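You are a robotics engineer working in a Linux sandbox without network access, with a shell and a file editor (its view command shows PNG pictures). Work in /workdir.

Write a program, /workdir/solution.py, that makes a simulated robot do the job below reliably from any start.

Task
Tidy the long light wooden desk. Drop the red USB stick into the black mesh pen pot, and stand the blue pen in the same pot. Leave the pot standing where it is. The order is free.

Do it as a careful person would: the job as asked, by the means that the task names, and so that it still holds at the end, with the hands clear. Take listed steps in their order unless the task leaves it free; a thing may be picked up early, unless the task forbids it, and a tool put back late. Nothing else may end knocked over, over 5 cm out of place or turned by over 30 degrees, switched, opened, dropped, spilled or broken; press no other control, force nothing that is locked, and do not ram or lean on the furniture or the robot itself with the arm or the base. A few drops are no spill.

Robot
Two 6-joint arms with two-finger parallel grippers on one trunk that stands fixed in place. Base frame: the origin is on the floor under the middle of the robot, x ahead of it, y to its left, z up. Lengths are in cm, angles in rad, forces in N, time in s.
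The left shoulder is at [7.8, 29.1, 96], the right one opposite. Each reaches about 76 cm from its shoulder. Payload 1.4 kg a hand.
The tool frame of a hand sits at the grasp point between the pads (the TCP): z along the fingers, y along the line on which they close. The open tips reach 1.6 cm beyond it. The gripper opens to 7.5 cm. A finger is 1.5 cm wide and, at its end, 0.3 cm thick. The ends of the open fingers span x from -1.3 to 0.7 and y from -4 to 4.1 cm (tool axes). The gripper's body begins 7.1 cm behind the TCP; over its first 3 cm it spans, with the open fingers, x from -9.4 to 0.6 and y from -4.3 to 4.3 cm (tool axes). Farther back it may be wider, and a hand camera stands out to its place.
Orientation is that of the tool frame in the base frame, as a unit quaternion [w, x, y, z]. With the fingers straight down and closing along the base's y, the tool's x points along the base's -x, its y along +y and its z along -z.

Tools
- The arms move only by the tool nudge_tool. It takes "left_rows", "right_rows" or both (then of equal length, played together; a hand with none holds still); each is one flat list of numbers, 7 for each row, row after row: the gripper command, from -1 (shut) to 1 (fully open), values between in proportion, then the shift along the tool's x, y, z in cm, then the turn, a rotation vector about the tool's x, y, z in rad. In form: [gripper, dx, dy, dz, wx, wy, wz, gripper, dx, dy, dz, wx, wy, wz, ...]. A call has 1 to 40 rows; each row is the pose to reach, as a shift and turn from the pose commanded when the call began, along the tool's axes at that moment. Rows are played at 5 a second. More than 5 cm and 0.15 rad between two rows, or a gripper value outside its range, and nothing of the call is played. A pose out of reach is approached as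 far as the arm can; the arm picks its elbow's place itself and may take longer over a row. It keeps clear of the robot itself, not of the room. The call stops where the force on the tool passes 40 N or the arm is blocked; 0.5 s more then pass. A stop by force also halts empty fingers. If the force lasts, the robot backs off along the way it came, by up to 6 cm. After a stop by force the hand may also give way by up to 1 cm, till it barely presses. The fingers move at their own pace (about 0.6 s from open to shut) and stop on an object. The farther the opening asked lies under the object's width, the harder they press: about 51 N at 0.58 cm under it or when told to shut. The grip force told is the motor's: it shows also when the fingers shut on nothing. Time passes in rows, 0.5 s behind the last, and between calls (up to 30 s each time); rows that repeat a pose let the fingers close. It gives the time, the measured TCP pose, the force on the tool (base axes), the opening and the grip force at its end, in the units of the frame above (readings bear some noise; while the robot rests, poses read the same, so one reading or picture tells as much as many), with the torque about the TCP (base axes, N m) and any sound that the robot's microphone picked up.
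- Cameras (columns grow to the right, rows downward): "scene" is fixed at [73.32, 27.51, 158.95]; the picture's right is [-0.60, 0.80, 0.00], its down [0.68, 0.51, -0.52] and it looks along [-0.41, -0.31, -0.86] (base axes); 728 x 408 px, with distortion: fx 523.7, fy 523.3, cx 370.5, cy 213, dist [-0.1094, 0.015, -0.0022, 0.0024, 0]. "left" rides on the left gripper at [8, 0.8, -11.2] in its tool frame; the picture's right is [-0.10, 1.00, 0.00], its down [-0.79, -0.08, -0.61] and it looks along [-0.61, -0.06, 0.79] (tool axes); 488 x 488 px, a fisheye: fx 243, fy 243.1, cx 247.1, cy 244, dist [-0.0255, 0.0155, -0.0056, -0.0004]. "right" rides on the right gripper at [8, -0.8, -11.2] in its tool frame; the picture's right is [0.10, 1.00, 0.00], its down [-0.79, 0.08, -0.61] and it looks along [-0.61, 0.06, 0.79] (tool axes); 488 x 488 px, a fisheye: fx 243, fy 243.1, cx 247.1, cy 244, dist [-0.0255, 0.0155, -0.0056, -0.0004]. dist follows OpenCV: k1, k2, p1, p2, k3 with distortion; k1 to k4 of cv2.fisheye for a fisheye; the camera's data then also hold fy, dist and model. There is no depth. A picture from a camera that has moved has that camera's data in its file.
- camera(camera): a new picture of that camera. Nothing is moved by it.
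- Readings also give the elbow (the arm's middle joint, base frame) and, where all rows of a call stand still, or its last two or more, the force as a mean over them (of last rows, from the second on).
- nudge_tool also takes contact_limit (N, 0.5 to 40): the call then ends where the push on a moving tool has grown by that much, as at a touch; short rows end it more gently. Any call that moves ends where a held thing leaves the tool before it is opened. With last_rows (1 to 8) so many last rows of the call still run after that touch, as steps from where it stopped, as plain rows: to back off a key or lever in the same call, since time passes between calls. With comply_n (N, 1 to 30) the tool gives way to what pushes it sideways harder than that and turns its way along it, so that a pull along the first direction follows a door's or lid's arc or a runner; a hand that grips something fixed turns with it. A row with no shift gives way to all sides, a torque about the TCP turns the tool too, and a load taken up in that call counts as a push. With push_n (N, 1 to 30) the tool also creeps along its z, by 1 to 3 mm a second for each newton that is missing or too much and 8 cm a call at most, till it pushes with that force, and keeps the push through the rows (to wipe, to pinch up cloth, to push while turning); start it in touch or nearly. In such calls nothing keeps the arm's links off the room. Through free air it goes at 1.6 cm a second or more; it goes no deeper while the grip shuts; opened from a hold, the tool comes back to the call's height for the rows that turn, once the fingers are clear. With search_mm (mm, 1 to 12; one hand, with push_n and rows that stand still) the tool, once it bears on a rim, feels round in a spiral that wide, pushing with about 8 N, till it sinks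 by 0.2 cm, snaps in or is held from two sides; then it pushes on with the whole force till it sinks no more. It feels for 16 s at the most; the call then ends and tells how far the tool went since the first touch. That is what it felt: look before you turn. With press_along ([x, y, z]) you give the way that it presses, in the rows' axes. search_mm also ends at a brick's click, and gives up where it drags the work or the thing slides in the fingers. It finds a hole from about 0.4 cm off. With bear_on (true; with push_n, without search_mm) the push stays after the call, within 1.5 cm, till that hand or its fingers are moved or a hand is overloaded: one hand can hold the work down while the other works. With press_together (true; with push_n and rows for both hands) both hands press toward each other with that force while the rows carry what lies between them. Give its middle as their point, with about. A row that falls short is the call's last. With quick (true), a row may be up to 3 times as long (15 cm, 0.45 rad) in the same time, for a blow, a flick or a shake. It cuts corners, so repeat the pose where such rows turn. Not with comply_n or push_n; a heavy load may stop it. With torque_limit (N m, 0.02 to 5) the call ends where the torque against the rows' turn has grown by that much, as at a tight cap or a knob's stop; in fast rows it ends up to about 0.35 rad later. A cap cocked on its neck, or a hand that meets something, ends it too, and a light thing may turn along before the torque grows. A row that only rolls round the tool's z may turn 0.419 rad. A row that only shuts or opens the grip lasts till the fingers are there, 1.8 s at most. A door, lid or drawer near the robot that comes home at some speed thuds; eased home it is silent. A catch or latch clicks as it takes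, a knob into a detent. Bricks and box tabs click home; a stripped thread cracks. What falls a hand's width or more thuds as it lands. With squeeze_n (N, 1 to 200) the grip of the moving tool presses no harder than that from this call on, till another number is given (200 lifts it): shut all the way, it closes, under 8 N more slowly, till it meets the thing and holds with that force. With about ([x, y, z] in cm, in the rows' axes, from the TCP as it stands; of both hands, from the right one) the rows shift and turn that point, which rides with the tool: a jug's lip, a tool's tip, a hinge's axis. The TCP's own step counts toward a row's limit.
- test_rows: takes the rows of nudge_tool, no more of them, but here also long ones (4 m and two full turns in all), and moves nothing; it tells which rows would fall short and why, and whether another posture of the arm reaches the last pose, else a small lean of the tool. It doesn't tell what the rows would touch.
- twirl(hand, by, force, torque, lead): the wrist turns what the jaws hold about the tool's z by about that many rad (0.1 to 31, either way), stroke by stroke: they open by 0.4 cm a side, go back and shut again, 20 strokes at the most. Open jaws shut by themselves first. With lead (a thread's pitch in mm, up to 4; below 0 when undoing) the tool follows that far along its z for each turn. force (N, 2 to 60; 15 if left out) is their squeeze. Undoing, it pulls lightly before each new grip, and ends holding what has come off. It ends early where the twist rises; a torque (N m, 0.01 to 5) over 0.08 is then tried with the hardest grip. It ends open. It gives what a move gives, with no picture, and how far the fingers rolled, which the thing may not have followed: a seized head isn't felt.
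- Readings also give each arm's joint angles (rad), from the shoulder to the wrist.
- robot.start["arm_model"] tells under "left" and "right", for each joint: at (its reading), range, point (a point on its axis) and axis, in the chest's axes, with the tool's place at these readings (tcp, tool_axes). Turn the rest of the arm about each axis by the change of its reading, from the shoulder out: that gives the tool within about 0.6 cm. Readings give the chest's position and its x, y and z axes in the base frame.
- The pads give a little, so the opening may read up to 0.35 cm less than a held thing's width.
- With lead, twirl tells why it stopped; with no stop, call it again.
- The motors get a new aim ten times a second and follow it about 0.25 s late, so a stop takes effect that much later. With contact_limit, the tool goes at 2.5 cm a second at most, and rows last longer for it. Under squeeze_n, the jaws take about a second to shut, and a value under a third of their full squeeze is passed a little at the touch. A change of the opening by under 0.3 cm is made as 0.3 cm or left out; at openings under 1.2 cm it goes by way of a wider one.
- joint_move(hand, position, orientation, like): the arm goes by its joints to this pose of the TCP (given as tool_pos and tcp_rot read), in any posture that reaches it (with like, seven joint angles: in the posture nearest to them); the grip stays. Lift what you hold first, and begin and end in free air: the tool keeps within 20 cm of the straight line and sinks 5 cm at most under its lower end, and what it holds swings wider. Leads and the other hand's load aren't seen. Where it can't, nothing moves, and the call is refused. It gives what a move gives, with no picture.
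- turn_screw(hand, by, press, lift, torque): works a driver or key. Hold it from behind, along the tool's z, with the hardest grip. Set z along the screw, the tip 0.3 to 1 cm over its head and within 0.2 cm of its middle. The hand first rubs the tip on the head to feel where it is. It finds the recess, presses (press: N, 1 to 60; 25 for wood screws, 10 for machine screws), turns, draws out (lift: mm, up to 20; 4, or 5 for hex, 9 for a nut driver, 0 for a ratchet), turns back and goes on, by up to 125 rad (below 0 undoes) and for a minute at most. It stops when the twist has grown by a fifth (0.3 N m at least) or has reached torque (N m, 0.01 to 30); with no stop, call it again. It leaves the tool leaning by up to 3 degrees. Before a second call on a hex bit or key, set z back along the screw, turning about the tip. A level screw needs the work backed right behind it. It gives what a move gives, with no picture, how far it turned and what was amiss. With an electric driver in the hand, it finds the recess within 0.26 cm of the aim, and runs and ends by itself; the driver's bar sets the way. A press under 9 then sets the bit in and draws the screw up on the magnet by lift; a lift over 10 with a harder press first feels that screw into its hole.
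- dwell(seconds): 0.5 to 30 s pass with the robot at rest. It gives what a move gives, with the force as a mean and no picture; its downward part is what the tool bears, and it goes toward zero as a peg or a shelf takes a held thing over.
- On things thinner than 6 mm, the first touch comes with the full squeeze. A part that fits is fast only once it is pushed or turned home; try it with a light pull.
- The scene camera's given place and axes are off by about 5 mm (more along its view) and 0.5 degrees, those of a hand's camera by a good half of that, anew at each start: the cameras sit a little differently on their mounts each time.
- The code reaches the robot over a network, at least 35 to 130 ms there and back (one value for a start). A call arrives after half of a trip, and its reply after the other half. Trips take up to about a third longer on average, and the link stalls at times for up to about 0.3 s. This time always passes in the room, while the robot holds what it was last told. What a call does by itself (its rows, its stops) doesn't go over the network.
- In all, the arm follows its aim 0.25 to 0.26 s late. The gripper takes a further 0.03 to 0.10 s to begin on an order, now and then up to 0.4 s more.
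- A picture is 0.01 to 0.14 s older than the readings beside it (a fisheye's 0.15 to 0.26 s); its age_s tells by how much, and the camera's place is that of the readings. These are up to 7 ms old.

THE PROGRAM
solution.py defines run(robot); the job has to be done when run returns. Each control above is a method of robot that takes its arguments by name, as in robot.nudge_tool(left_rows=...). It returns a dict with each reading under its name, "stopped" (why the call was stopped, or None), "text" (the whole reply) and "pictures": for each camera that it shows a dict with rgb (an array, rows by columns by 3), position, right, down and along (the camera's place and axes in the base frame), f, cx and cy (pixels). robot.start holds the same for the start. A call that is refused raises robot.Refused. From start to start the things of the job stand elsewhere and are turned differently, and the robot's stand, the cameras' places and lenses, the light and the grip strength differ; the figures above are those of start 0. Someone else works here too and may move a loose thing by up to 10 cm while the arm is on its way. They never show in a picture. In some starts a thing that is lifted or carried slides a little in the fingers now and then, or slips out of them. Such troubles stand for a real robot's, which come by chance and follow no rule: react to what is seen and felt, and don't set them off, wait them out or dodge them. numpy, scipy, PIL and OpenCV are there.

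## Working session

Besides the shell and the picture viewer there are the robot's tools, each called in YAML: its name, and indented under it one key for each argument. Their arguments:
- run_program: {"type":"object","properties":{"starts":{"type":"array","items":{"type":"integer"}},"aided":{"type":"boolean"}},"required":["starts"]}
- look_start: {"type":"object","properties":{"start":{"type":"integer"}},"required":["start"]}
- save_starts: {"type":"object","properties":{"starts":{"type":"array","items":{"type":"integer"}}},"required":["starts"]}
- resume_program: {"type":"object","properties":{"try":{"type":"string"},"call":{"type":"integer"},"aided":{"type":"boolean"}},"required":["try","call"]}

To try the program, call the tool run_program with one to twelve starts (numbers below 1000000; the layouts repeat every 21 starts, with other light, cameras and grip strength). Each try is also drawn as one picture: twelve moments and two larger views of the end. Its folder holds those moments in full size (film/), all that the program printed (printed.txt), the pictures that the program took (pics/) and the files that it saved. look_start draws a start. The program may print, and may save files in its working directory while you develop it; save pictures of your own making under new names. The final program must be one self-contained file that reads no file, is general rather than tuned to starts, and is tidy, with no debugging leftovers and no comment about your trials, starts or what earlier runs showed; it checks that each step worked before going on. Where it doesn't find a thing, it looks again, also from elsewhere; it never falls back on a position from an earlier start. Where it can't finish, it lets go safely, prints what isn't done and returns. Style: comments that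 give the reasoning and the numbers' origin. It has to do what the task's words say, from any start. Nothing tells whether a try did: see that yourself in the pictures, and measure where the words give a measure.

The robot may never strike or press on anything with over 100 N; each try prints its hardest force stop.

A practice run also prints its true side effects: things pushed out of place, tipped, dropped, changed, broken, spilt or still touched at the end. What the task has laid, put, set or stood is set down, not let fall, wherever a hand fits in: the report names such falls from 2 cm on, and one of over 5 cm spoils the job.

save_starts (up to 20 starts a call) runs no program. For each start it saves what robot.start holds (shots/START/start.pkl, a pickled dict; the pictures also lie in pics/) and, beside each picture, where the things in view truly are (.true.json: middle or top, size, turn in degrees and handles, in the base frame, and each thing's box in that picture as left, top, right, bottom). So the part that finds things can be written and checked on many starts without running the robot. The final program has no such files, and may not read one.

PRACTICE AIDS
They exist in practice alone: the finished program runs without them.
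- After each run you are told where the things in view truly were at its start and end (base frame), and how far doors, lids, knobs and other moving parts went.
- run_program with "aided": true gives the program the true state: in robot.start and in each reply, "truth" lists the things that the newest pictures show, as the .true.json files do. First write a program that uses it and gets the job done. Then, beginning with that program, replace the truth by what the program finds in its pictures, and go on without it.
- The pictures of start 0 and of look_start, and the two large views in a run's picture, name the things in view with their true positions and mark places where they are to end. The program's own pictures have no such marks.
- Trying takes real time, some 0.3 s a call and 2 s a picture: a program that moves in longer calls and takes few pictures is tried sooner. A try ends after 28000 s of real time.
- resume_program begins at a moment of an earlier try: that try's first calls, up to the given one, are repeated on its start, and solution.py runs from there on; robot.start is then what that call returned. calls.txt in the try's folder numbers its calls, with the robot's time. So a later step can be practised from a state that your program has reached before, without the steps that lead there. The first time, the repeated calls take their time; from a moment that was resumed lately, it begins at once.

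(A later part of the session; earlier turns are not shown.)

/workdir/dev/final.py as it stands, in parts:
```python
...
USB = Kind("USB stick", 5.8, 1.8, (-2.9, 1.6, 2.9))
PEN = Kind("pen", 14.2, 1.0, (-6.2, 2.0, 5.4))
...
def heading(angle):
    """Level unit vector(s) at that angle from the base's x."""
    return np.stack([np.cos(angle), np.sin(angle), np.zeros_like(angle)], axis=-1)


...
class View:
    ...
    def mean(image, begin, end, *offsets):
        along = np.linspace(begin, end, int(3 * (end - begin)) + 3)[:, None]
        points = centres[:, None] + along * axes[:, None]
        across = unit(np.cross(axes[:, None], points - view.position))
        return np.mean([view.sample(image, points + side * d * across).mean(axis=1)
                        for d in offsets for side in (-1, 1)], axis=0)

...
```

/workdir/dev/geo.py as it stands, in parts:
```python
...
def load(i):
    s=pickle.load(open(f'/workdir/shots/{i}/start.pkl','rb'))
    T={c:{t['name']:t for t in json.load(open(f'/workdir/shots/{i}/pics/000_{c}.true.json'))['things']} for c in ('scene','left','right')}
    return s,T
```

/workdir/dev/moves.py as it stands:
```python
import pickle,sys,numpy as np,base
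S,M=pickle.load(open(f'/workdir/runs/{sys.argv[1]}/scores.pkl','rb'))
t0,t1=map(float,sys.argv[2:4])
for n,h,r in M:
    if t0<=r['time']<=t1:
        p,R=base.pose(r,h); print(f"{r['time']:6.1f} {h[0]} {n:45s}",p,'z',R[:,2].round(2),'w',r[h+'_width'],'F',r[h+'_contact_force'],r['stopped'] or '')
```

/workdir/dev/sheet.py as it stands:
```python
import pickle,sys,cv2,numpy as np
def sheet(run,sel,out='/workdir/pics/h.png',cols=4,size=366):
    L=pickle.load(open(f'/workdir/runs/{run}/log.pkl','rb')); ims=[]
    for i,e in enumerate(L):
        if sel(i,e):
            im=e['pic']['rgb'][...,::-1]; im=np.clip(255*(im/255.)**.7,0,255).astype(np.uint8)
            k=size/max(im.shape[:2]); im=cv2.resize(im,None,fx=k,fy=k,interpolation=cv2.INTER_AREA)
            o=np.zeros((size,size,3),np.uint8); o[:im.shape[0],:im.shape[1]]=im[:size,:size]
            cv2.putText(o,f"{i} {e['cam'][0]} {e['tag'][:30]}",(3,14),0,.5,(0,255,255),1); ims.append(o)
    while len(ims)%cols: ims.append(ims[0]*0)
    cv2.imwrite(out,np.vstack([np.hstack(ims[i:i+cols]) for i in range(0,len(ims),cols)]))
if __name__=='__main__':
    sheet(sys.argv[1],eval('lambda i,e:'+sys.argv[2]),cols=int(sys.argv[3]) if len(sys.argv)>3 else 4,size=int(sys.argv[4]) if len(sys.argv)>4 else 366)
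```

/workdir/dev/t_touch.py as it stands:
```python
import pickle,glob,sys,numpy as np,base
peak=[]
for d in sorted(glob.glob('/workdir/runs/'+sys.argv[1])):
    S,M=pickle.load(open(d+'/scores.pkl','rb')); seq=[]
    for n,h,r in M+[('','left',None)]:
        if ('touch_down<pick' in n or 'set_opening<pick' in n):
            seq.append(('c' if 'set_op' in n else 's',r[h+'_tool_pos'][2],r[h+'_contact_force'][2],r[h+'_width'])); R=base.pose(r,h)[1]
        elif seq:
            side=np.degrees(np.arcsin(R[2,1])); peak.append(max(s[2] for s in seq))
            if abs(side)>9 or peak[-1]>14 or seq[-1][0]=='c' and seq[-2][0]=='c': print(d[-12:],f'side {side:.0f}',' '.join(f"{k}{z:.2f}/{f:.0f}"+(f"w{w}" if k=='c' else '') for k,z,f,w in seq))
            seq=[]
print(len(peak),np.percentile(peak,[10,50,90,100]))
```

run_program:
  starts: [311,312,313,314,315,316,317,318,319,320,337,358]

```text
start 311: the program ran to its end; ended at 98 s after 75 calls; force stops 0; side effects: none; picture: runs/018_start311/film.png
truly, at the start (base frame, cm): usb stick middle [45.0, -21.0, 70.4], turned 132.0 degrees; pen pot middle [40.3, -2.4, 74.9], turned 104.0 degrees; pen middle [32.8, 10.5, 70.5], turned -165.0 degrees; aa battery middle [62.0, -19.2, 70.7], turned 45.0 degrees
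truly, at the end (base frame, cm): usb stick middle [40.5, -3.1, 70.8], turned -113.0 degrees; pen pot middle [40.3, -2.4, 74.9], turned 104.0 degrees; pen middle [40.7, -2.7, 76.2], turned 135.0 degrees; pink plastic box middle [25.8, 56.9, 75.5], turned 53.0 degrees; aa battery middle [62.0, -19.2, 70.7], turned 45.0 degrees; thick old television middle [71.2, 29.2, 99.0], turned -40.0 degrees
   [robot] 41.6 heard: thud
The USB stick is in the pot.
The pen is in the pot.

start 312: the program ran to its end; ended at 115 s after 91 calls; force stops 0; side effects: none; picture: runs/018_start312/film.png
truly, at the start (base frame, cm): usb stick middle [44.3, -23.8, 70.4], turned -118.0 degrees; pen pot middle [32.3, -13.5, 74.9], turned -123.0 degrees; pen middle [24.7, -0.8, 70.5], turned 15.0 degrees; aa battery middle [35.3, -45.0, 70.7], turned 0.0 degrees; white paper tissue middle [52.4, -60.4, 81.7], its own corners [[54.3, -66.0, 75.2], [51.3, -54.8, 75.4], [51.1, -52.5, 88.1], [53.2, -68.2, 88.1]], 11% lying open; white tissue pack middle [52.5, -60.5, 74.4], turned 10.0 degrees
truly, at the end (base frame, cm): usb stick middle [33.1, -14.4, 71.3], turned -84.0 degrees; pen pot middle [32.5, -13.8, 74.9], turned -123.0 degrees; pen middle [33.4, -16.0, 77.1], turned -44.0 degrees; aa battery middle [35.3, -45.0, 70.7], turned 0.0 degrees; pink plastic box middle [63.5, 22.0, 75.5], turned 8.0 degrees; white paper tissue middle [52.4, -60.4, 81.7], its own corners [[54.3, -66.0, 75.2], [51.3, -54.8, 75.4], [51.1, -52.5, 88.1], [53.2, -68.2, 88.1]], 11% lying open
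The USB stick is in the pot.
   [robot] 62.1 stopped in row 9 (left hand): the held thing left the tool; the commanded pose is now the measured one
The pen: it slipped out of the fingers.
The pen is in the pot.

start 313: the program ran to its end; ended at 119 s after 91 calls; force stops 0; side effects: none; picture: runs/018_start313/film.png
truly, at the start (base frame, cm): usb stick middle [59.1, -16.8, 70.4], turned 108.0 degrees; pen pot middle [45.3, -10.1, 74.9], turned 131.0 degrees; pen middle [46.8, 8.1, 70.5], turned -133.0 degrees
truly, at the end (base frame, cm): usb stick middle [45.7, -10.7, 70.8], turned 68.0 degrees; pen pot middle [45.3, -10.1, 74.9], turned 131.0 degrees; pen middle [46.9, -12.1, 78.0], turned -51.0 degrees; pink plastic box middle [29.4, 53.4, 75.5], turned 53.0 degrees
   [robot] 25.8 stopped in row 9 (right hand): the held thing left the tool; the commanded pose is now the measured one
The USB stick: it slipped out of the fingers.
   [robot] 63.6 heard: thud
The USB stick is in the pot.
The pen is in the pot.

start 314: the program ran to its end; ended at 96 s after 72 calls; force stops 0; side effects: none; picture: runs/018_start314/film.png
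truly, at the start (base frame, cm): usb stick middle [58.5, -22.1, 70.4], turned -67.0 degrees; pen pot middle [46.7, 3.5, 74.9], turned -12.0 degrees; pen middle [33.3, 19.7, 70.5], turned 2.0 degrees
truly, at the end (base frame, cm): usb stick middle [46.3, 3.3, 70.8], turned -145.0 degrees; pen pot middle [46.7, 3.5, 74.9], turned -12.0 degrees; pen middle [47.5, 3.5, 76.3], turned -28.0 degrees; pink plastic box middle [29.4, 60.5, 75.5], turned 53.0 degrees
The USB stick is in the pot.
The pen: it was moved while the hand came down.
The pen is in the pot.

start 315: the program ran to its end; ended at 103 s after 79 calls; force stops 0; side effects: none; picture: runs/018_start315/film.png
truly, at the start (base frame, cm): usb stick middle [45.0, -11.7, 70.4], turned 57.0 degrees; pen pot middle [54.7, 7.9, 74.9], turned 107.0 degrees; pen middle [36.2, 13.9, 70.5], turned -40.0 degrees
truly, at the end (base frame, cm): usb stick middle [55.5, 8.3, 70.8], turned 86.0 degrees; pen pot middle [54.8, 7.9, 74.9], turned 107.0 degrees; pen middle [56.1, 6.5, 77.1], turned -45.0 degrees; pink plastic box middle [29.4, 60.5, 75.5], turned 53.0 degrees
The USB stick: it was moved while the hand came down.
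The USB stick is in the pot.
The pen is in the pot.

start 316: the program ran to its end; ended at 236 s after 152 calls; force stops 0; side effects: none; picture: runs/018_start316/film.png
truly, at the start (base frame, cm): usb stick middle [56.8, -26.3, 70.4], turned 45.0 degrees; pen pot middle [37.5, -10.0, 74.9], turned 11.0 degrees; pen middle [52.7, 3.9, 70.5], turned 126.0 degrees; aa battery middle [69.0, -26.2, 70.7], turned 45.0 degrees
truly, at the end (base frame, cm): usb stick middle [36.8, -11.1, 70.8], turned 152.0 degrees; pen pot middle [37.5, -10.1, 74.9], turned 10.0 degrees; pen middle [37.9, -10.4, 76.3], turned 123.0 degrees; pink plastic box middle [25.8, 56.9, 75.5], turned 53.0 degrees; thick old television middle [71.2, 29.2, 99.0], turned -40.0 degrees
The USB stick: it was moved while the hand came down.
The USB stick is in the pot.
   [robot] 75.1 stopped in row 6 (right hand): the held thing left the tool; the commanded pose is now the measured one
The pen: it slipped out of the fingers.
The pen: the fingers did not close on it.
   [robot] 175.2 stopped in row 2 (right hand): the held thing left the tool; the commanded pose is now the measured one
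The pen: it slipped out of the fingers.
The pen is in the pot.

start 317: the program ran to its end; ended at 108 s after 82 calls; force stops 0; side effects: none; picture: runs/018_start317/film.png
truly, at the start (base frame, cm): usb stick middle [55.9, -15.9, 70.4], turned 25.0 degrees; pen pot middle [42.1, -2.3, 74.9], turned 173.0 degrees; pen middle [33.3, 15.6, 70.5], turned -80.0 degrees
truly, at the end (base frame, cm): usb stick middle [41.7, -3.3, 71.3], turned -11.0 degrees; pen pot middle [42.1, -2.4, 74.9], turned 173.0 degrees; pen middle [42.7, -2.4, 76.2], turned 139.0 degrees; thick old television middle [67.7, 32.7, 99.0], turned -40.0 degrees; pink plastic box middle [22.3, 60.5, 75.5], turned 53.0 degrees
The USB stick: it was moved while the hand came down.
The USB stick is in the pot.
The pen is in the pot.

start 318: the program ran to its end; ended at 109 s after 80 calls; force stops 0; side effects: none; picture: runs/018_start318/film.png
truly, at the start (base frame, cm): usb stick middle [51.1, -13.4, 70.4], turned -25.0 degrees; pen pot middle [39.0, -6.9, 74.9], turned -57.0 degrees; pen middle [23.5, 7.3, 70.5], turned -8.0 degrees; aa battery middle [51.9, -24.0, 70.7], turned 45.0 degrees
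truly, at the end (base frame, cm): usb stick middle [39.1, -7.2, 70.8], turned 33.0 degrees; pen pot middle [39.0, -6.9, 74.9], turned -57.0 degrees; pen middle [40.3, -9.2, 78.1], turned -66.0 degrees; aa battery middle [51.9, -24.0, 70.7], turned 45.0 degrees; pink plastic box middle [25.8, 56.9, 75.5], turned 53.0 degrees; thick old television middle [71.2, 29.2, 99.0], turned -40.0 degrees
The USB stick: it was moved while the hand came down.
The USB stick is in the pot.
The pen is in the pot.

start 319: the program ran to its end; ended at 124 s after 92 calls; force stops 0; side effects: none; picture: runs/018_start319/film.png
truly, at the start (base frame, cm): usb stick middle [57.6, -26.2, 70.4], turned -69.0 degrees; pen pot middle [61.2, -3.0, 74.9], turned -98.0 degrees; pen middle [40.9, 2.6, 70.5], turned 15.0 degrees
truly, at the end (base frame, cm): usb stick middle [62.3, -1.2, 73.3], turned -55.0 degrees; pen pot middle [61.3, -3.0, 74.9], turned -98.0 degrees; pen middle [63.1, -4.1, 77.1], turned 147.0 degrees; pink plastic box middle [29.4, 53.4, 75.5], turned 53.0 degrees
   [robot] 44.4 heard: thud
The USB stick is in the pot.
   [robot] 68.1 stopped in row 9 (left hand): the held thing left the tool; the commanded pose is now the measured one
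The pen: it slipped out of the fingers.
The pen is in the pot.

start 320: the program ran to its end; ended at 87 s after 68 calls; force stops 0; side effects: none; picture: runs/018_start320/film.png
truly, at the start (base frame, cm): usb stick middle [47.5, -4.4, 70.4], turned 54.0 degrees; pen pot middle [37.5, -11.4, 74.9], turned 154.0 degrees; pen middle [20.5, 9.9, 70.5], turned 118.0 degrees; aa battery middle [59.0, -16.1, 70.7], turned 45.0 degrees
truly, at the end (base frame, cm): usb stick middle [37.6, -11.0, 70.8], turned -67.0 degrees; pen pot middle [37.6, -11.4, 74.9], turned 154.0 degrees; pen middle [38.2, -11.7, 76.8], turned 127.0 degrees; thick old television middle [67.7, 32.7, 99.0], turned -40.0 degrees; aa battery middle [59.0, -16.1, 70.7], turned 45.0 degrees; pink plastic box middle [22.3, 60.5, 75.5], turned 53.0 degrees
   [robot] 38.1 heard: thud
The USB stick is in the pot.
The pen is in the pot.

start 337: the program ran to its end; ended at 136 s after 89 calls; force stops 0; side effects: none; picture: runs/018_start337/film.png
truly, at the start (base frame, cm): usb stick middle [56.8, -26.3, 70.4], turned 45.0 degrees; pen pot middle [37.5, -10.0, 74.9], turned 11.0 degrees; pen middle [52.7, 3.9, 70.5], turned 126.0 degrees
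truly, at the end (base frame, cm): usb stick middle [38.4, -9.6, 70.8], turned -76.0 degrees; pen pot middle [37.5, -10.0, 74.9], turned 11.0 degrees; pen middle [39.2, -8.0, 78.1], turned 50.0 degrees; pink plastic box middle [25.8, 56.9, 75.5], turned 53.0 degrees; thick old television middle [71.2, 29.2, 99.0], turned -40.0 degrees
   [robot] 37.3 heard: thud
The USB stick is in the pot.
The pen: the fingers did not close on it.
The pen is in the pot.

start 358: the program ran to its end; ended at 94 s after 78 calls; force stops 0; side effects: none; picture: runs/018_start358/film.png
truly, at the start (base frame, cm): usb stick middle [56.8, -26.3, 70.4], turned 45.0 degrees; pen pot middle [37.5, -10.0, 74.9], turned 11.0 degrees; pen middle [52.7, 3.9, 70.5], turned 126.0 degrees
truly, at the end (base frame, cm): usb stick middle [37.7, -9.0, 70.8], turned 1.0 degrees; pen pot middle [37.4, -10.0, 74.9], turned 11.0 degrees; pen middle [38.7, -8.2, 77.3], turned 69.0 degrees; pink plastic box middle [25.8, 56.9, 75.5], turned 53.0 degrees; thick old television middle [71.2, 29.2, 99.0], turned -40.0 degrees
The USB stick is in the pot.
The pen is in the pot.
```

```bash
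cd /workdir/dev && python moves.py 017_start300 36 100 | cut -c1-170; python - <<'E'
import pickle
S,M=pickle.load(open('/workdir/runs/017_start300/scores.pkl','rb'))
import numpy as np
for f,k,sc,i,b in S:
    if i<22: print(i,f,k,round(sc,2),np.round(b,2))
E
python sheet.py 017_start300 "i>=11 and i<23" 4 440
```

```text
  37.1 r shift<place                                   [ 41.1  -17.28  89.66] z [ 0.61  0.16 -0.77] w 3.04 F [3.3, 1.0, -2.4] 
  39.1 r travel<go<look_closely<shows_in_pot           [ 41.52 -19.65  96.3 ] z [ 0.24  0.12 -0.96] w 3.04 F [-2.0, -0.6, -1.1] 
  41.6 r travel<rest<withdraw                          [ 29.48 -26.74  99.13] z [ 0.32  0.21 -0.92] w 3.04 F [2.8, 1.2, 1.8] 
  45.9 r travel<go<go_to_pose<hover<pick               [39.06 -4.47 84.13] z [-0.1  -0.08 -0.99] w 3.04 F [-9.7, -5.8, -0.8] 
  47.1 r shift<steer<pick                              [38.24 -2.43 82.83] z [-0.1  -0.08 -0.99] w 3.04 F [-0.7, -1.0, 0.6] 
  48.8 r shift<steer<pick                              [38.69 -1.99 74.48] z [-0.09 -0.08 -0.99] w 3.04 F [-2.9, -1.7, 2.5] 
  49.6 r shift<steer<pick                              [38.17 -2.44 73.74] z [-0.11 -0.08 -0.99] w 3.04 F [3.2, 1.8, 0.0] 
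  51.8 r shift<back_off<recover                        [37.8  -2.74 83.43] z [-0.12 -0.1  -0.99] w 3.04 F [1.0, -0.6, -2.4] 
  54.4 r travel<go<look_closely<locate                 [34.14 -8.14 92.11] z [-0.   -0.01 -1.  ] w 3.04 F [5.5, 2.6, 0.5] 
  61.2 r travel<go<go_to_pose<hover<pick               [33.55 -7.92 83.83] z [ 0.13 -0.09 -0.99] w 3.04 F [2.0, 2.0, -0.5] 
  62.1 r travel<go<go_to_pose<hover<pick               [33.41 -7.65 83.51] z [ 0.14 -0.09 -0.99] w 3.04 F [2.9, 1.6, -0.8] 
  63.8 r shift<steer<pick                              [33.89 -7.28 83.28] z [ 0.16 -0.07 -0.99] w 3.04 F [-0.8, -0.2, 1.4] 
  65.6 r shift<steer<pick                              [33.76 -7.6  74.3 ] z [ 0.16 -0.07 -0.99] w 3.04 F [-1.4, 0.0, 3.4] 
  66.6 r shift<steer<pick                              [33.76 -8.08 74.08] z [ 0.15 -0.07 -0.99] w 3.04 F [1.2, 1.6, 0.3] 
  68.0 r shift<touch_down<pick                         [33.75 -8.26 72.21] z [ 0.15 -0.08 -0.99] w 3.04 F [-1.7, -0.7, 1.5] 
  68.7 r shift<sink<touch_down<pick                    [33.81 -8.18 71.85] z [ 0.15 -0.08 -0.99] w 3.04 F [-0.9, -0.8, 2.2] 
  69.5 r shift<sink<touch_down<pick                    [33.81 -8.19 71.81] z [ 0.15 -0.08 -0.99] w 3.04 F [-3.2, -2.4, 5.3] 
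  70.8 r shift<sink<touch_down<pick                    [33.76 -8.3  71.8 ] z [ 0.15 -0.09 -0.98] w 3.31 F [-3.4, -2.2, 8.9] 
  72.3 r set_opening<pick<<module>                     [34.19 -7.65 71.79] z [ 0.17 -0.06 -0.98] w 1.1 F [-2.4, -2.4, 6.8] 
  74.7 r shift<pick                                    [33.54 -8.25 83.22] z [ 0.14 -0.1  -0.98] w 1.1 F [0.1, -1.5, -2.0] 
  80.5 r travel<go<go_to_pose<place                    [ 36.24 -17.49  91.37] z [ 0.7   0.25 -0.66] w 1.1 F [4.4, 3.1, -0.2] 
  83.0 r travel<go<go_to_pose<place                    [ 36.21 -19.56  94.35] z [ 0.87  0.23 -0.43] w 1.1 F [2.7, 3.6, -1.2] 
  88.9 r travel<go<go_to_pose<place                    [ 39.08 -24.55  94.77] z [ 0.64  0.64 -0.42] w 1.1 F [-1.7, 0.8, 0.0] 
  93.8 r travel<go<go_to_pose<place                    [ 36.27 -14.25  94.6 ] z [ 0.87 -0.23 -0.43] w 1.1 F [0.4, -0.2, 2.6] 
5 find_pot<survey<put_in_pot  2.32 [ 46.64 -16.93  79.8    0.     0.  ]
6 find_lying<locate<put_in_pot USB stick 0.65 [ 57.97 -29.97  70.5    3.13]
7 find_lying<sight_again<hover USB stick 0.76 [ 57.42 -29.55  70.5    3.18]
7 fit_pot<sight_pot<hover  1.38 [ 4.573e+01 -1.588e+01  7.941e+01 -4.000e-02  1.000e-02]
8 find_lying<sight_again<pick USB stick 0.75 [ 57.41 -29.09  70.5    3.19]
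9 fit_pot<sight_pot<place  2.69 [ 4.563e+01 -1.561e+01  8.030e+01 -4.000e-02 -1.000e-02]
10 fit_pot<place<put_in_pot  2.71 [ 4.552e+01 -1.579e+01  8.024e+01 -5.000e-02 -0.000e+00]
11 fit_pot<sight_pot<shows_in_pot  2.58 [ 4.580e+01 -1.598e+01  8.040e+01 -5.000e-02 -3.000e-02]
12 find_lying<locate<put_in_pot pen 0.51 [32.34 -3.4  70.5   6.1 ]
13 find_lying<sight_again<hover pen 0.81 [31.58 -1.27 70.5   6.11]
14 find_lying<sight_again<pick pen 0.65 [36.1  -8.51 70.5   2.96]
15 find_lying<locate<put_in_pot pen 0.78 [36.4  -8.2  70.5   6.11]
16 find_lying<sight_again<hover pen 0.78 [36.81 -8.17 70.5   6.13]
16 fit_pot<sight_pot<hover  2.22 [ 4.626e+01 -1.498e+01  8.090e+01  0.000e+00 -2.000e-02]
17 find_lying<sight_again<pick pen 0.8 [36.69 -8.52 70.5   6.13]
18 pen_in_hand<check_hold<place  0.83 [-0.45  0.01  0.25 -0.03]
19 fit_pot<sight_pot<place  0.84 [ 5.326e+01 -1.693e+01  8.200e+01 -6.000e-02 -7.000e-02]
20 pen_in_hand<check_hold<place  0.78 [-0.    0.   -0.14  0.02]
21 fit_pot<sight_pot<place  0.85 [ 5.575e+01 -9.570e+00  8.082e+01  2.000e-02  2.000e-02]
```

View /workdir/pics/h.png

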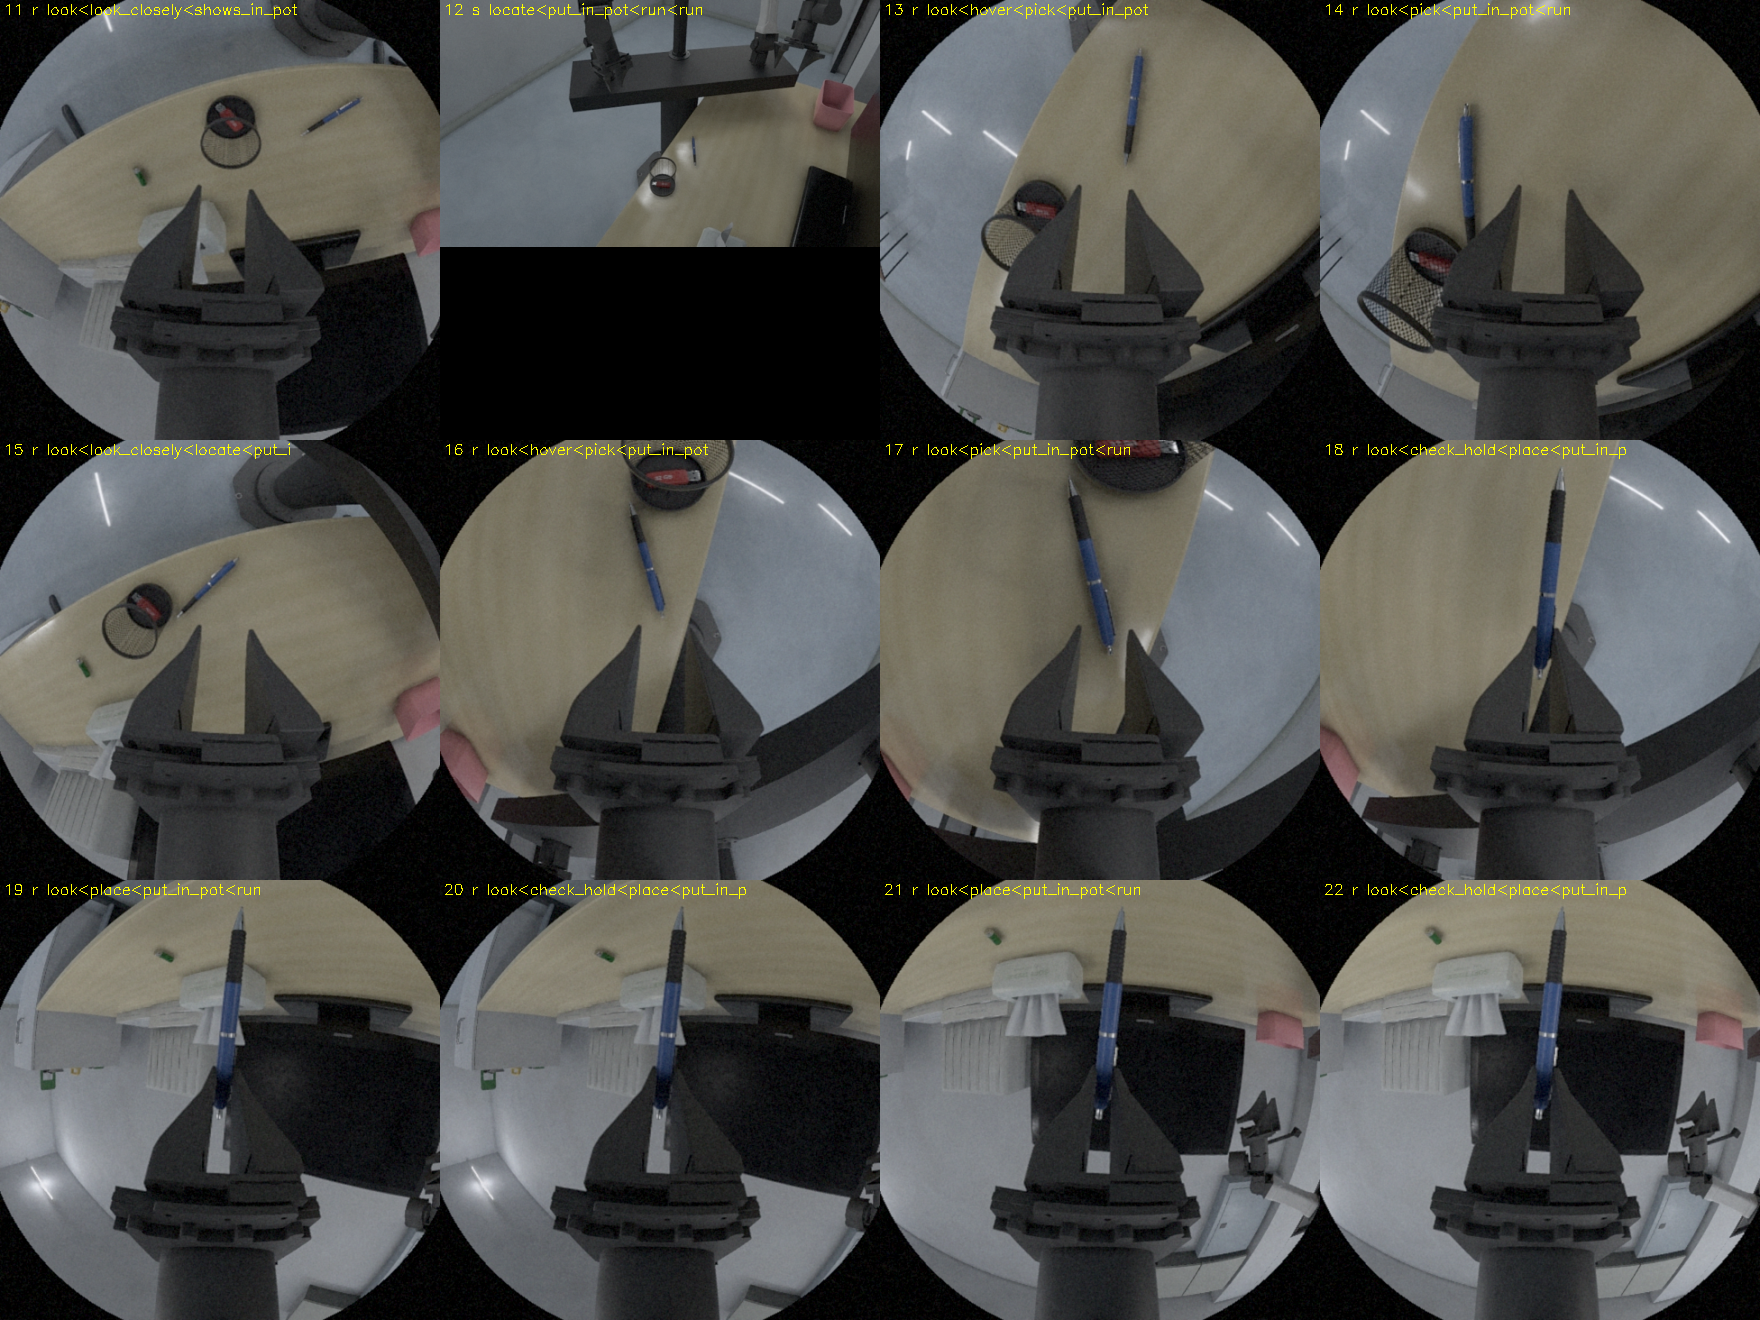

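View /workdir/runs/017_start300/film.png

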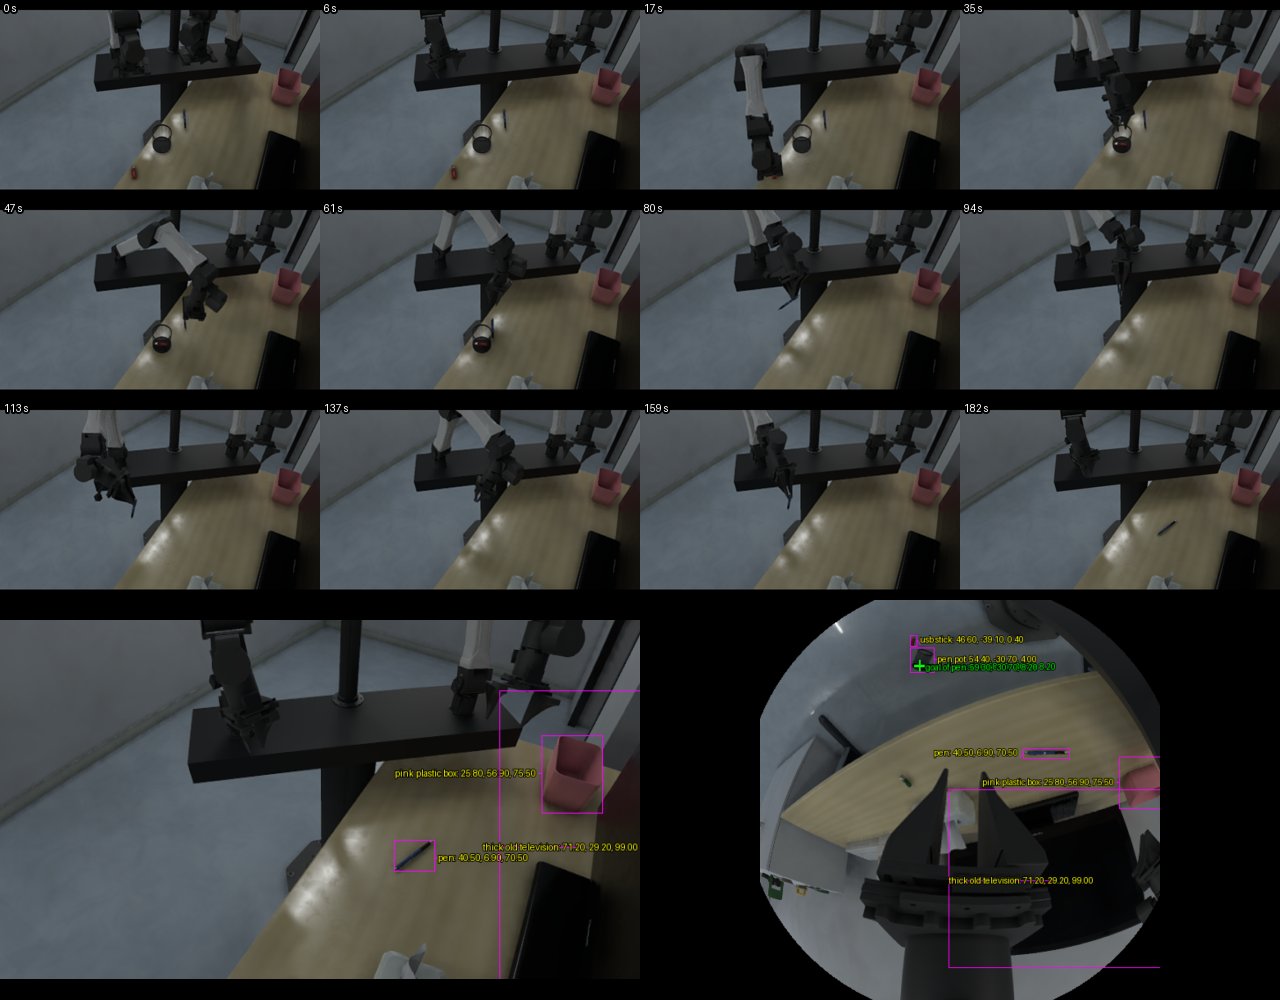

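```bash
cd /workdir/dev && python t_touch.py '01[78]*'; python moves.py 018_start316 60 200 | grep -v sink | cut -c1-150; cat > t_rel.py <<'E'
import pickle,glob,numpy as np,geo
from final import *
A=[]
for d in sorted(glob.glob('/workdir/runs/01[1578]*')):
    S,M=pickle.load(open(d+'/scores.pkl','rb')); n=int(d.split('start')[-1]); T=geo.load(n%21)[1]['scene']; P=np.array(T['pen pot']['centre'][:2])
    sp=[np.array(b[:2]) for f,k,sc,i,b in S if f.startswith('find_pot')][0]
    for (f,k,sc,i,b),(f2,k2,sc2,i2,b2) in zip(S,S[1:]):
        if f.startswith('find_lying<sight_again<hover') and f2.startswith('fit_pot<sight_pot<hover'):
            kind=PEN if k=='pen' else USB; b=np.array(b); c=(b[:3]-heading(b[3])*np.mean(kind.marks[:2]))[:2]; t=np.array(T['pen' if k=='pen' else 'usb stick']['centre'][:2])
            if np.linalg.norm(c-t)>3.5: continue
            b2=np.array(b2); foot=b2[:2]-9.8*b2[3:5]; e=lambda p:np.linalg.norm((p-c)-(P-t))
            A.append((sc2,e(sp),e(b2[:2]),e(foot),e((foot+b2[:2])/2),np.linalg.norm(sp-P),np.linalg.norm(b2[:2]-P),np.linalg.norm(P-t)))
A=np.array(A); G=A[A[:,0]>1.5]; print(len(A),len(G)); np.set_printoptions(precision=2,suppress=True)
print('score rel-scene rel-rim rel-foot rel-mid abs-scene abs-rim dist'); print(np.percentile(G,[50,90,100],axis=0)); print(A[A[:,0]<=1.5][:,[0,2,7]])
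E
python t_rel.py
```

```text
017_start247 side 12 s72.29/2 s72.08/7 s72.06/13 c71.87/8w1.1
017_start307 side -11 s72.42/2 s71.97/2 s71.73/6 s71.70/11 s71.68/12 c71.41/9w0.76
017_start310 side 11 s72.34/2 s72.03/6 s71.99/13 c71.84/8w1.11
018_start313 side 12 s73.58/2 s73.15/1 s72.94/3 s72.53/0 s72.47/3 s72.43/6 c72.25/5w1.72
018_start313 side -12 s74.19/2 s73.80/0 s73.36/2 s72.86/2 s72.62/4 s72.60/3 s72.57/6 c72.44/5w1.7
018_start316 side -18 s72.52/3 s72.06/3 s72.03/5 s72.03/5 c71.74/2w0.81
018_start316 side -19 s72.35/2 s72.13/3 s72.16/2 s72.12/5 c72.31/4w0.0
018_start320 side -13 s72.97/0 s72.54/3 s72.35/3 s72.32/5 s72.30/5 c72.27/4w1.73
018_start337 side -20 s72.40/2 s72.11/0 s72.05/3 s72.02/7 c72.24/3w0.0
018_start337 side -18 s72.70/3 s72.32/3 s72.30/3 s72.37/3 c71.95/3w0.79
018_start358 side -18 s72.43/3 s72.16/4 s72.17/2 s72.15/5 c71.74/3w0.78
57 [ 4.6   6.    8.84 13.2 ]
  62.0 r travel<go<go_to_pose<hover<pick               [50.23  7.7  84.37] z [ 0.25  0.18 -0.95] w 3.28 F [3.5, 4.2, 0.8] 
  63.2 r shift<steer<pick                              [50.48  6.19 81.52] z [ 0.24  0.17 -0.96] w 3.28 F [8.6, 8.5, -1.0] 
  64.8 r shift<steer<pick                              [50.91  6.58 75.87] z [ 0.26  0.19 -0.95] w 3.28 F [-7.1, -5.9, 2.4] 
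  65.8 r shift<steer<pick                              [50.84  6.32 74.48] z [ 0.26  0.19 -0.95] w 3.28 F [0.0, 0.8, 2.0] 
  66.9 r shift<steer<pick                              [50.45  6.37 73.97] z [ 0.26  0.19 -0.95] w 3.28 F [4.3, 3.3, -0.3] 
  67.7 r shift<steer<pick                              [50.21  6.58 73.92] z [ 0.25  0.19 -0.95] w 3.28 F [-8.4, -9.4, 1.7] 
  68.9 r shift<touch_down<pick                         [50.08  6.54 72.52] z [ 0.25  0.18 -0.95] w 3.28 F [-3.1, -3.6, 2.7] 
  73.0 r set_opening<pick<<module>                     [50.11  6.61 71.74] z [ 0.25  0.18 -0.95] w 0.81 F [-3.8, -4.9, 2.2] 
  75.1 r shift<pick                                    [50.05  6.3  78.03] z [ 0.24  0.17 -0.96] w 0.0 F [-0.3, -0.7, 0.6] stopped in row 6 (right han
  76.7 r shift<back_off<recover                        [49.85  6.06 83.32] z [ 0.23  0.15 -0.96] w 0.0 F [0.2, 0.1, -1.7] 
  81.9 r travel<go<look_closely<locate                 [43.63 -2.06 89.15] z [ 0.42  0.25 -0.87] w 0.0 F [5.0, 5.3, 0.1] 
  87.9 r travel<go<go_to_pose<hover<pick               [49.31  5.25 84.38] z [ 0.22  0.07 -0.97] w 3.19 F [-8.4, -8.7, -0.1] 
  97.7 r travel<go<go_to_pose<hover<pick               [50.15 -4.99 91.54] z [ 0.27  0.14 -0.95] w 3.19 F [-4.7, -2.4, 0.5] 
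  99.9 r travel<go<go_to_pose<hover<pick               [50.33  5.97 84.25] z [ 0.29  0.12 -0.95] w 3.19 F [-6.7, -7.7, -0.3] 
 101.2 r shift<steer<pick                              [50.34  6.79 83.07] z [ 0.3   0.12 -0.95] w 3.19 F [-2.1, -4.0, 1.6] 
 102.9 r shift<steer<pick                              [50.53  7.1  74.67] z [ 0.3   0.13 -0.94] w 3.19 F [-5.2, -4.7, 3.2] 
 103.7 r shift<steer<pick                              [49.93  6.53 73.47] z [ 0.29  0.12 -0.95] w 3.19 F [2.4, 2.4, -0.3] 
 104.5 r shift<steer<pick                              [50.15  6.75 74.11] z [ 0.29  0.12 -0.95] w 3.19 F [-2.5, -4.2, -0.4] 
 105.6 r shift<steer<pick                              [50.58  7.55 75.24] z [ 0.3   0.13 -0.94] w 3.19 F [-3.7, -7.0, 1.8] 
 106.4 r shift<steer<pick                              [50.17  7.19 74.31] z [ 0.3   0.13 -0.95] w 3.19 F [3.8, 2.6, -0.8] 
 107.8 r shift<touch_down<pick                         [49.99  7.15 72.35] z [ 0.29  0.12 -0.95] w 3.19 F [-2.1, -4.7, 1.7] 
 111.8 r set_opening<pick<<module>                     [50.48  7.55 72.31] z [ 0.31  0.13 -0.94] w 0.0 F [-4.9, -5.2, 4.3] 
 113.4 r set_opening<let_go<pick                       [50.45  7.54 72.16] z [ 0.31  0.14 -0.94] w 1.3 F [-4.5, -3.9, 3.6] 
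 115.7 r shift<back_off<recover                        [49.9   6.81 81.94] z [ 0.28  0.11 -0.95] w 1.3 F [-5.7, -5.0, -2.7] 
 123.5 r travel<go<look_closely<locate                 [43.8  -1.77 89.9 ] z [ 0.43  0.25 -0.87] w 1.3 F [1.2, -0.1, 1.4] 
 132.7 r travel<go<go_to_pose<hover<pick               [49.4   6.   84.33] z [ 0.38 -0.08 -0.92] w 3.19 F [-5.3, -8.7, 0.3] 
 142.0 r travel<go<go_to_pose<hover<pick               [ 47.4  -14.11  96.54] z [ 0.24  0.1  -0.97] w 3.19 F [-1.7, -0.7, -1.2] 
 145.9 r travel<go<go_to_pose<hover<pick               [50.71  6.86 84.55] z [ 0.28  0.   -0.96] w 3.19 F [2.1, 2.9, 1.8] 
 147.2 r shift<steer<pick                              [50.45  6.64 82.36] z [ 0.27 -0.01 -0.96] w 3.19 F [-9.1, -9.2, -1.2] 
 149.0 r shift<steer<pick                              [50.72  6.97 74.9 ] z [ 0.28 -0.01 -0.96] w 3.19 F [-2.6, -2.6, 1.9] 
 150.1 r shift<steer<pick                              [50.45  7.   73.99] z [ 0.27 -0.01 -0.96] w 3.19 F [-8.9, -9.1, 2.5] 
 150.9 r shift<steer<pick                              [50.91  7.37 74.55] z [ 0.28 -0.01 -0.96] w 3.19 F [-8.6, -11.9, 2.2] 
 151.7 r shift<steer<pick                              [50.22  7.47 73.9 ] z [ 0.27 -0.01 -0.96] w 3.19 F [4.0, 3.3, -1.0] 
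 152.8 r shift<touch_down<pick                         [50.39  7.65 73.12] z [ 0.28 -0.   -0.96] w 3.19 F [-0.1, 0.9, 1.5] 
 157.6 r set_opening<pick<<module>                     [50.6   7.75 72.17] z [ 0.29 -0.   -0.96] w 0.7 F [-6.1, -6.9, 4.1] 
 159.9 r shift<pick                                    [50.59  6.99 83.32] z [ 0.27 -0.03 -0.96] w 0.7 F [-7.7, -9.1, 0.3] 
 165.9 r travel<go<go_to_pose<place                    [ 34.5  -11.03  98.23] z [ 0.69  0.39 -0.61] w 0.7 F [2.7, 3.5, 2.0] 
 167.9 r travel<go<go_to_pose<place                    [ 29.78 -13.88  95.  ] z [ 0.76  0.44 -0.49] w 0.7 F [1.6, 1.7, 1.4] 
 170.5 r shift<steer<place                             [ 39.28 -10.41  94.39] z [ 0.75  0.43 -0.5 ] w 0.7 F [-4.2, -1.6, 0.7] 
 171.6 r shift<steer<place                             [ 40.17 -10.14  95.47] z [ 0.76  0.44 -0.48] w 0.7 F [-1.7, -0.7, -1.2] 
 173.2 r shift<steer<place                             [ 39.35 -10.55  88.51] z [ 0.76  0.44 -0.48] w 0.7 F [-0.1, -0.1, 3.8] 
 175.2 r shift<steer<place                             [39.42 -9.99 87.08] z [ 0.76  0.44 -0.48] w 0.0 F [0.3, -0.5, -0.2] stopped in row 2 (right han
 177.0 r shift<back_off<recover                        [ 39.28 -10.15  94.59] z [ 0.75  0.44 -0.48] w 0.0 F [-0.4, -0.3, -2.9] 
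 179.8 r travel<go<look_closely<shows_in_pot           [ 33.08 -12.6   96.16] z [ 0.23  0.13 -0.96] w 0.0 F [-4.0, -3.5, -3.3] 
 182.7 r travel<go<look_closely<locate                 [44.32 -1.68 89.62] z [ 0.42  0.25 -0.87] w 0.0 F [1.0, -1.1, 0.9] 
 187.0 r travel<rest<go<go_to_pose<hover               [ 29.61 -26.72  99.14] z [ 0.33  0.21 -0.92] w 0.0 F [3.7, 2.1, 3.1] 
 191.1 l travel<go<go_to_pose<hover<pick               [44.02  4.19 83.91] z [-0.13 -0.12 -0.98] w 3.25 F [-12.1, 5.9, -0.5] 
 193.8 l travel<go<go_to_pose<hover<pick               [40.01  1.79 83.06] z [-0.14 -0.11 -0.98] w 3.25 F [3.7, -1.7, -0.8] 
 195.5 l shift<steer<pick                              [40.08  1.79 83.08] z [-0.14 -0.11 -0.98] w 3.25 F [-2.8, 1.7, 0.3] 
 197.3 l shift<steer<pick                              [40.76  1.3  75.02] z [-0.12 -0.13 -0.98] w 3.25 F [-2.5, 2.0, 3.1] 
 198.1 l shift<steer<pick                              [40.29  1.62 74.05] z [-0.12 -0.12 -0.98] w 3.25 F [5.5, -2.8, -0.8] 
 199.1 l shift<steer<pick                              [40.18  1.69 74.02] z [-0.12 -0.12 -0.98] w 3.25 F [4.2, -1.0, -0.1] 
73 58
score rel-scene rel-rim rel-foot rel-mid abs-scene abs-rim dist
[[ 2.26  1.3   0.78  0.58  0.61  0.72  0.96 15.63]
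 [ 2.65  1.99  1.32  1.15  1.02  1.61  1.71 19.46]
 [ 2.77  3.22  3.16  2.4   2.78  2.1   3.06 21.02]]
[[ 0.67 15.86 19.95]
 [ 1.1   1.9  17.85]
 [ 1.47  1.28 20.41]
 [ 1.47  2.12 20.41]
 [ 1.23 14.65 18.65]
 [ 1.09  1.56 18.74]
 [ 1.16 15.14 17.22]
 [ 1.38  0.52 17.07]
 [ 1.41  1.31 20.41]
 [ 1.46  2.47 20.41]
 [ 1.33  8.13 18.65]
 [ 1.3  12.59 18.65]
 [ 1.19 15.12 17.22]
 [ 0.74  0.37 20.6 ]
 [ 1.37  1.14 20.6 ]]
```

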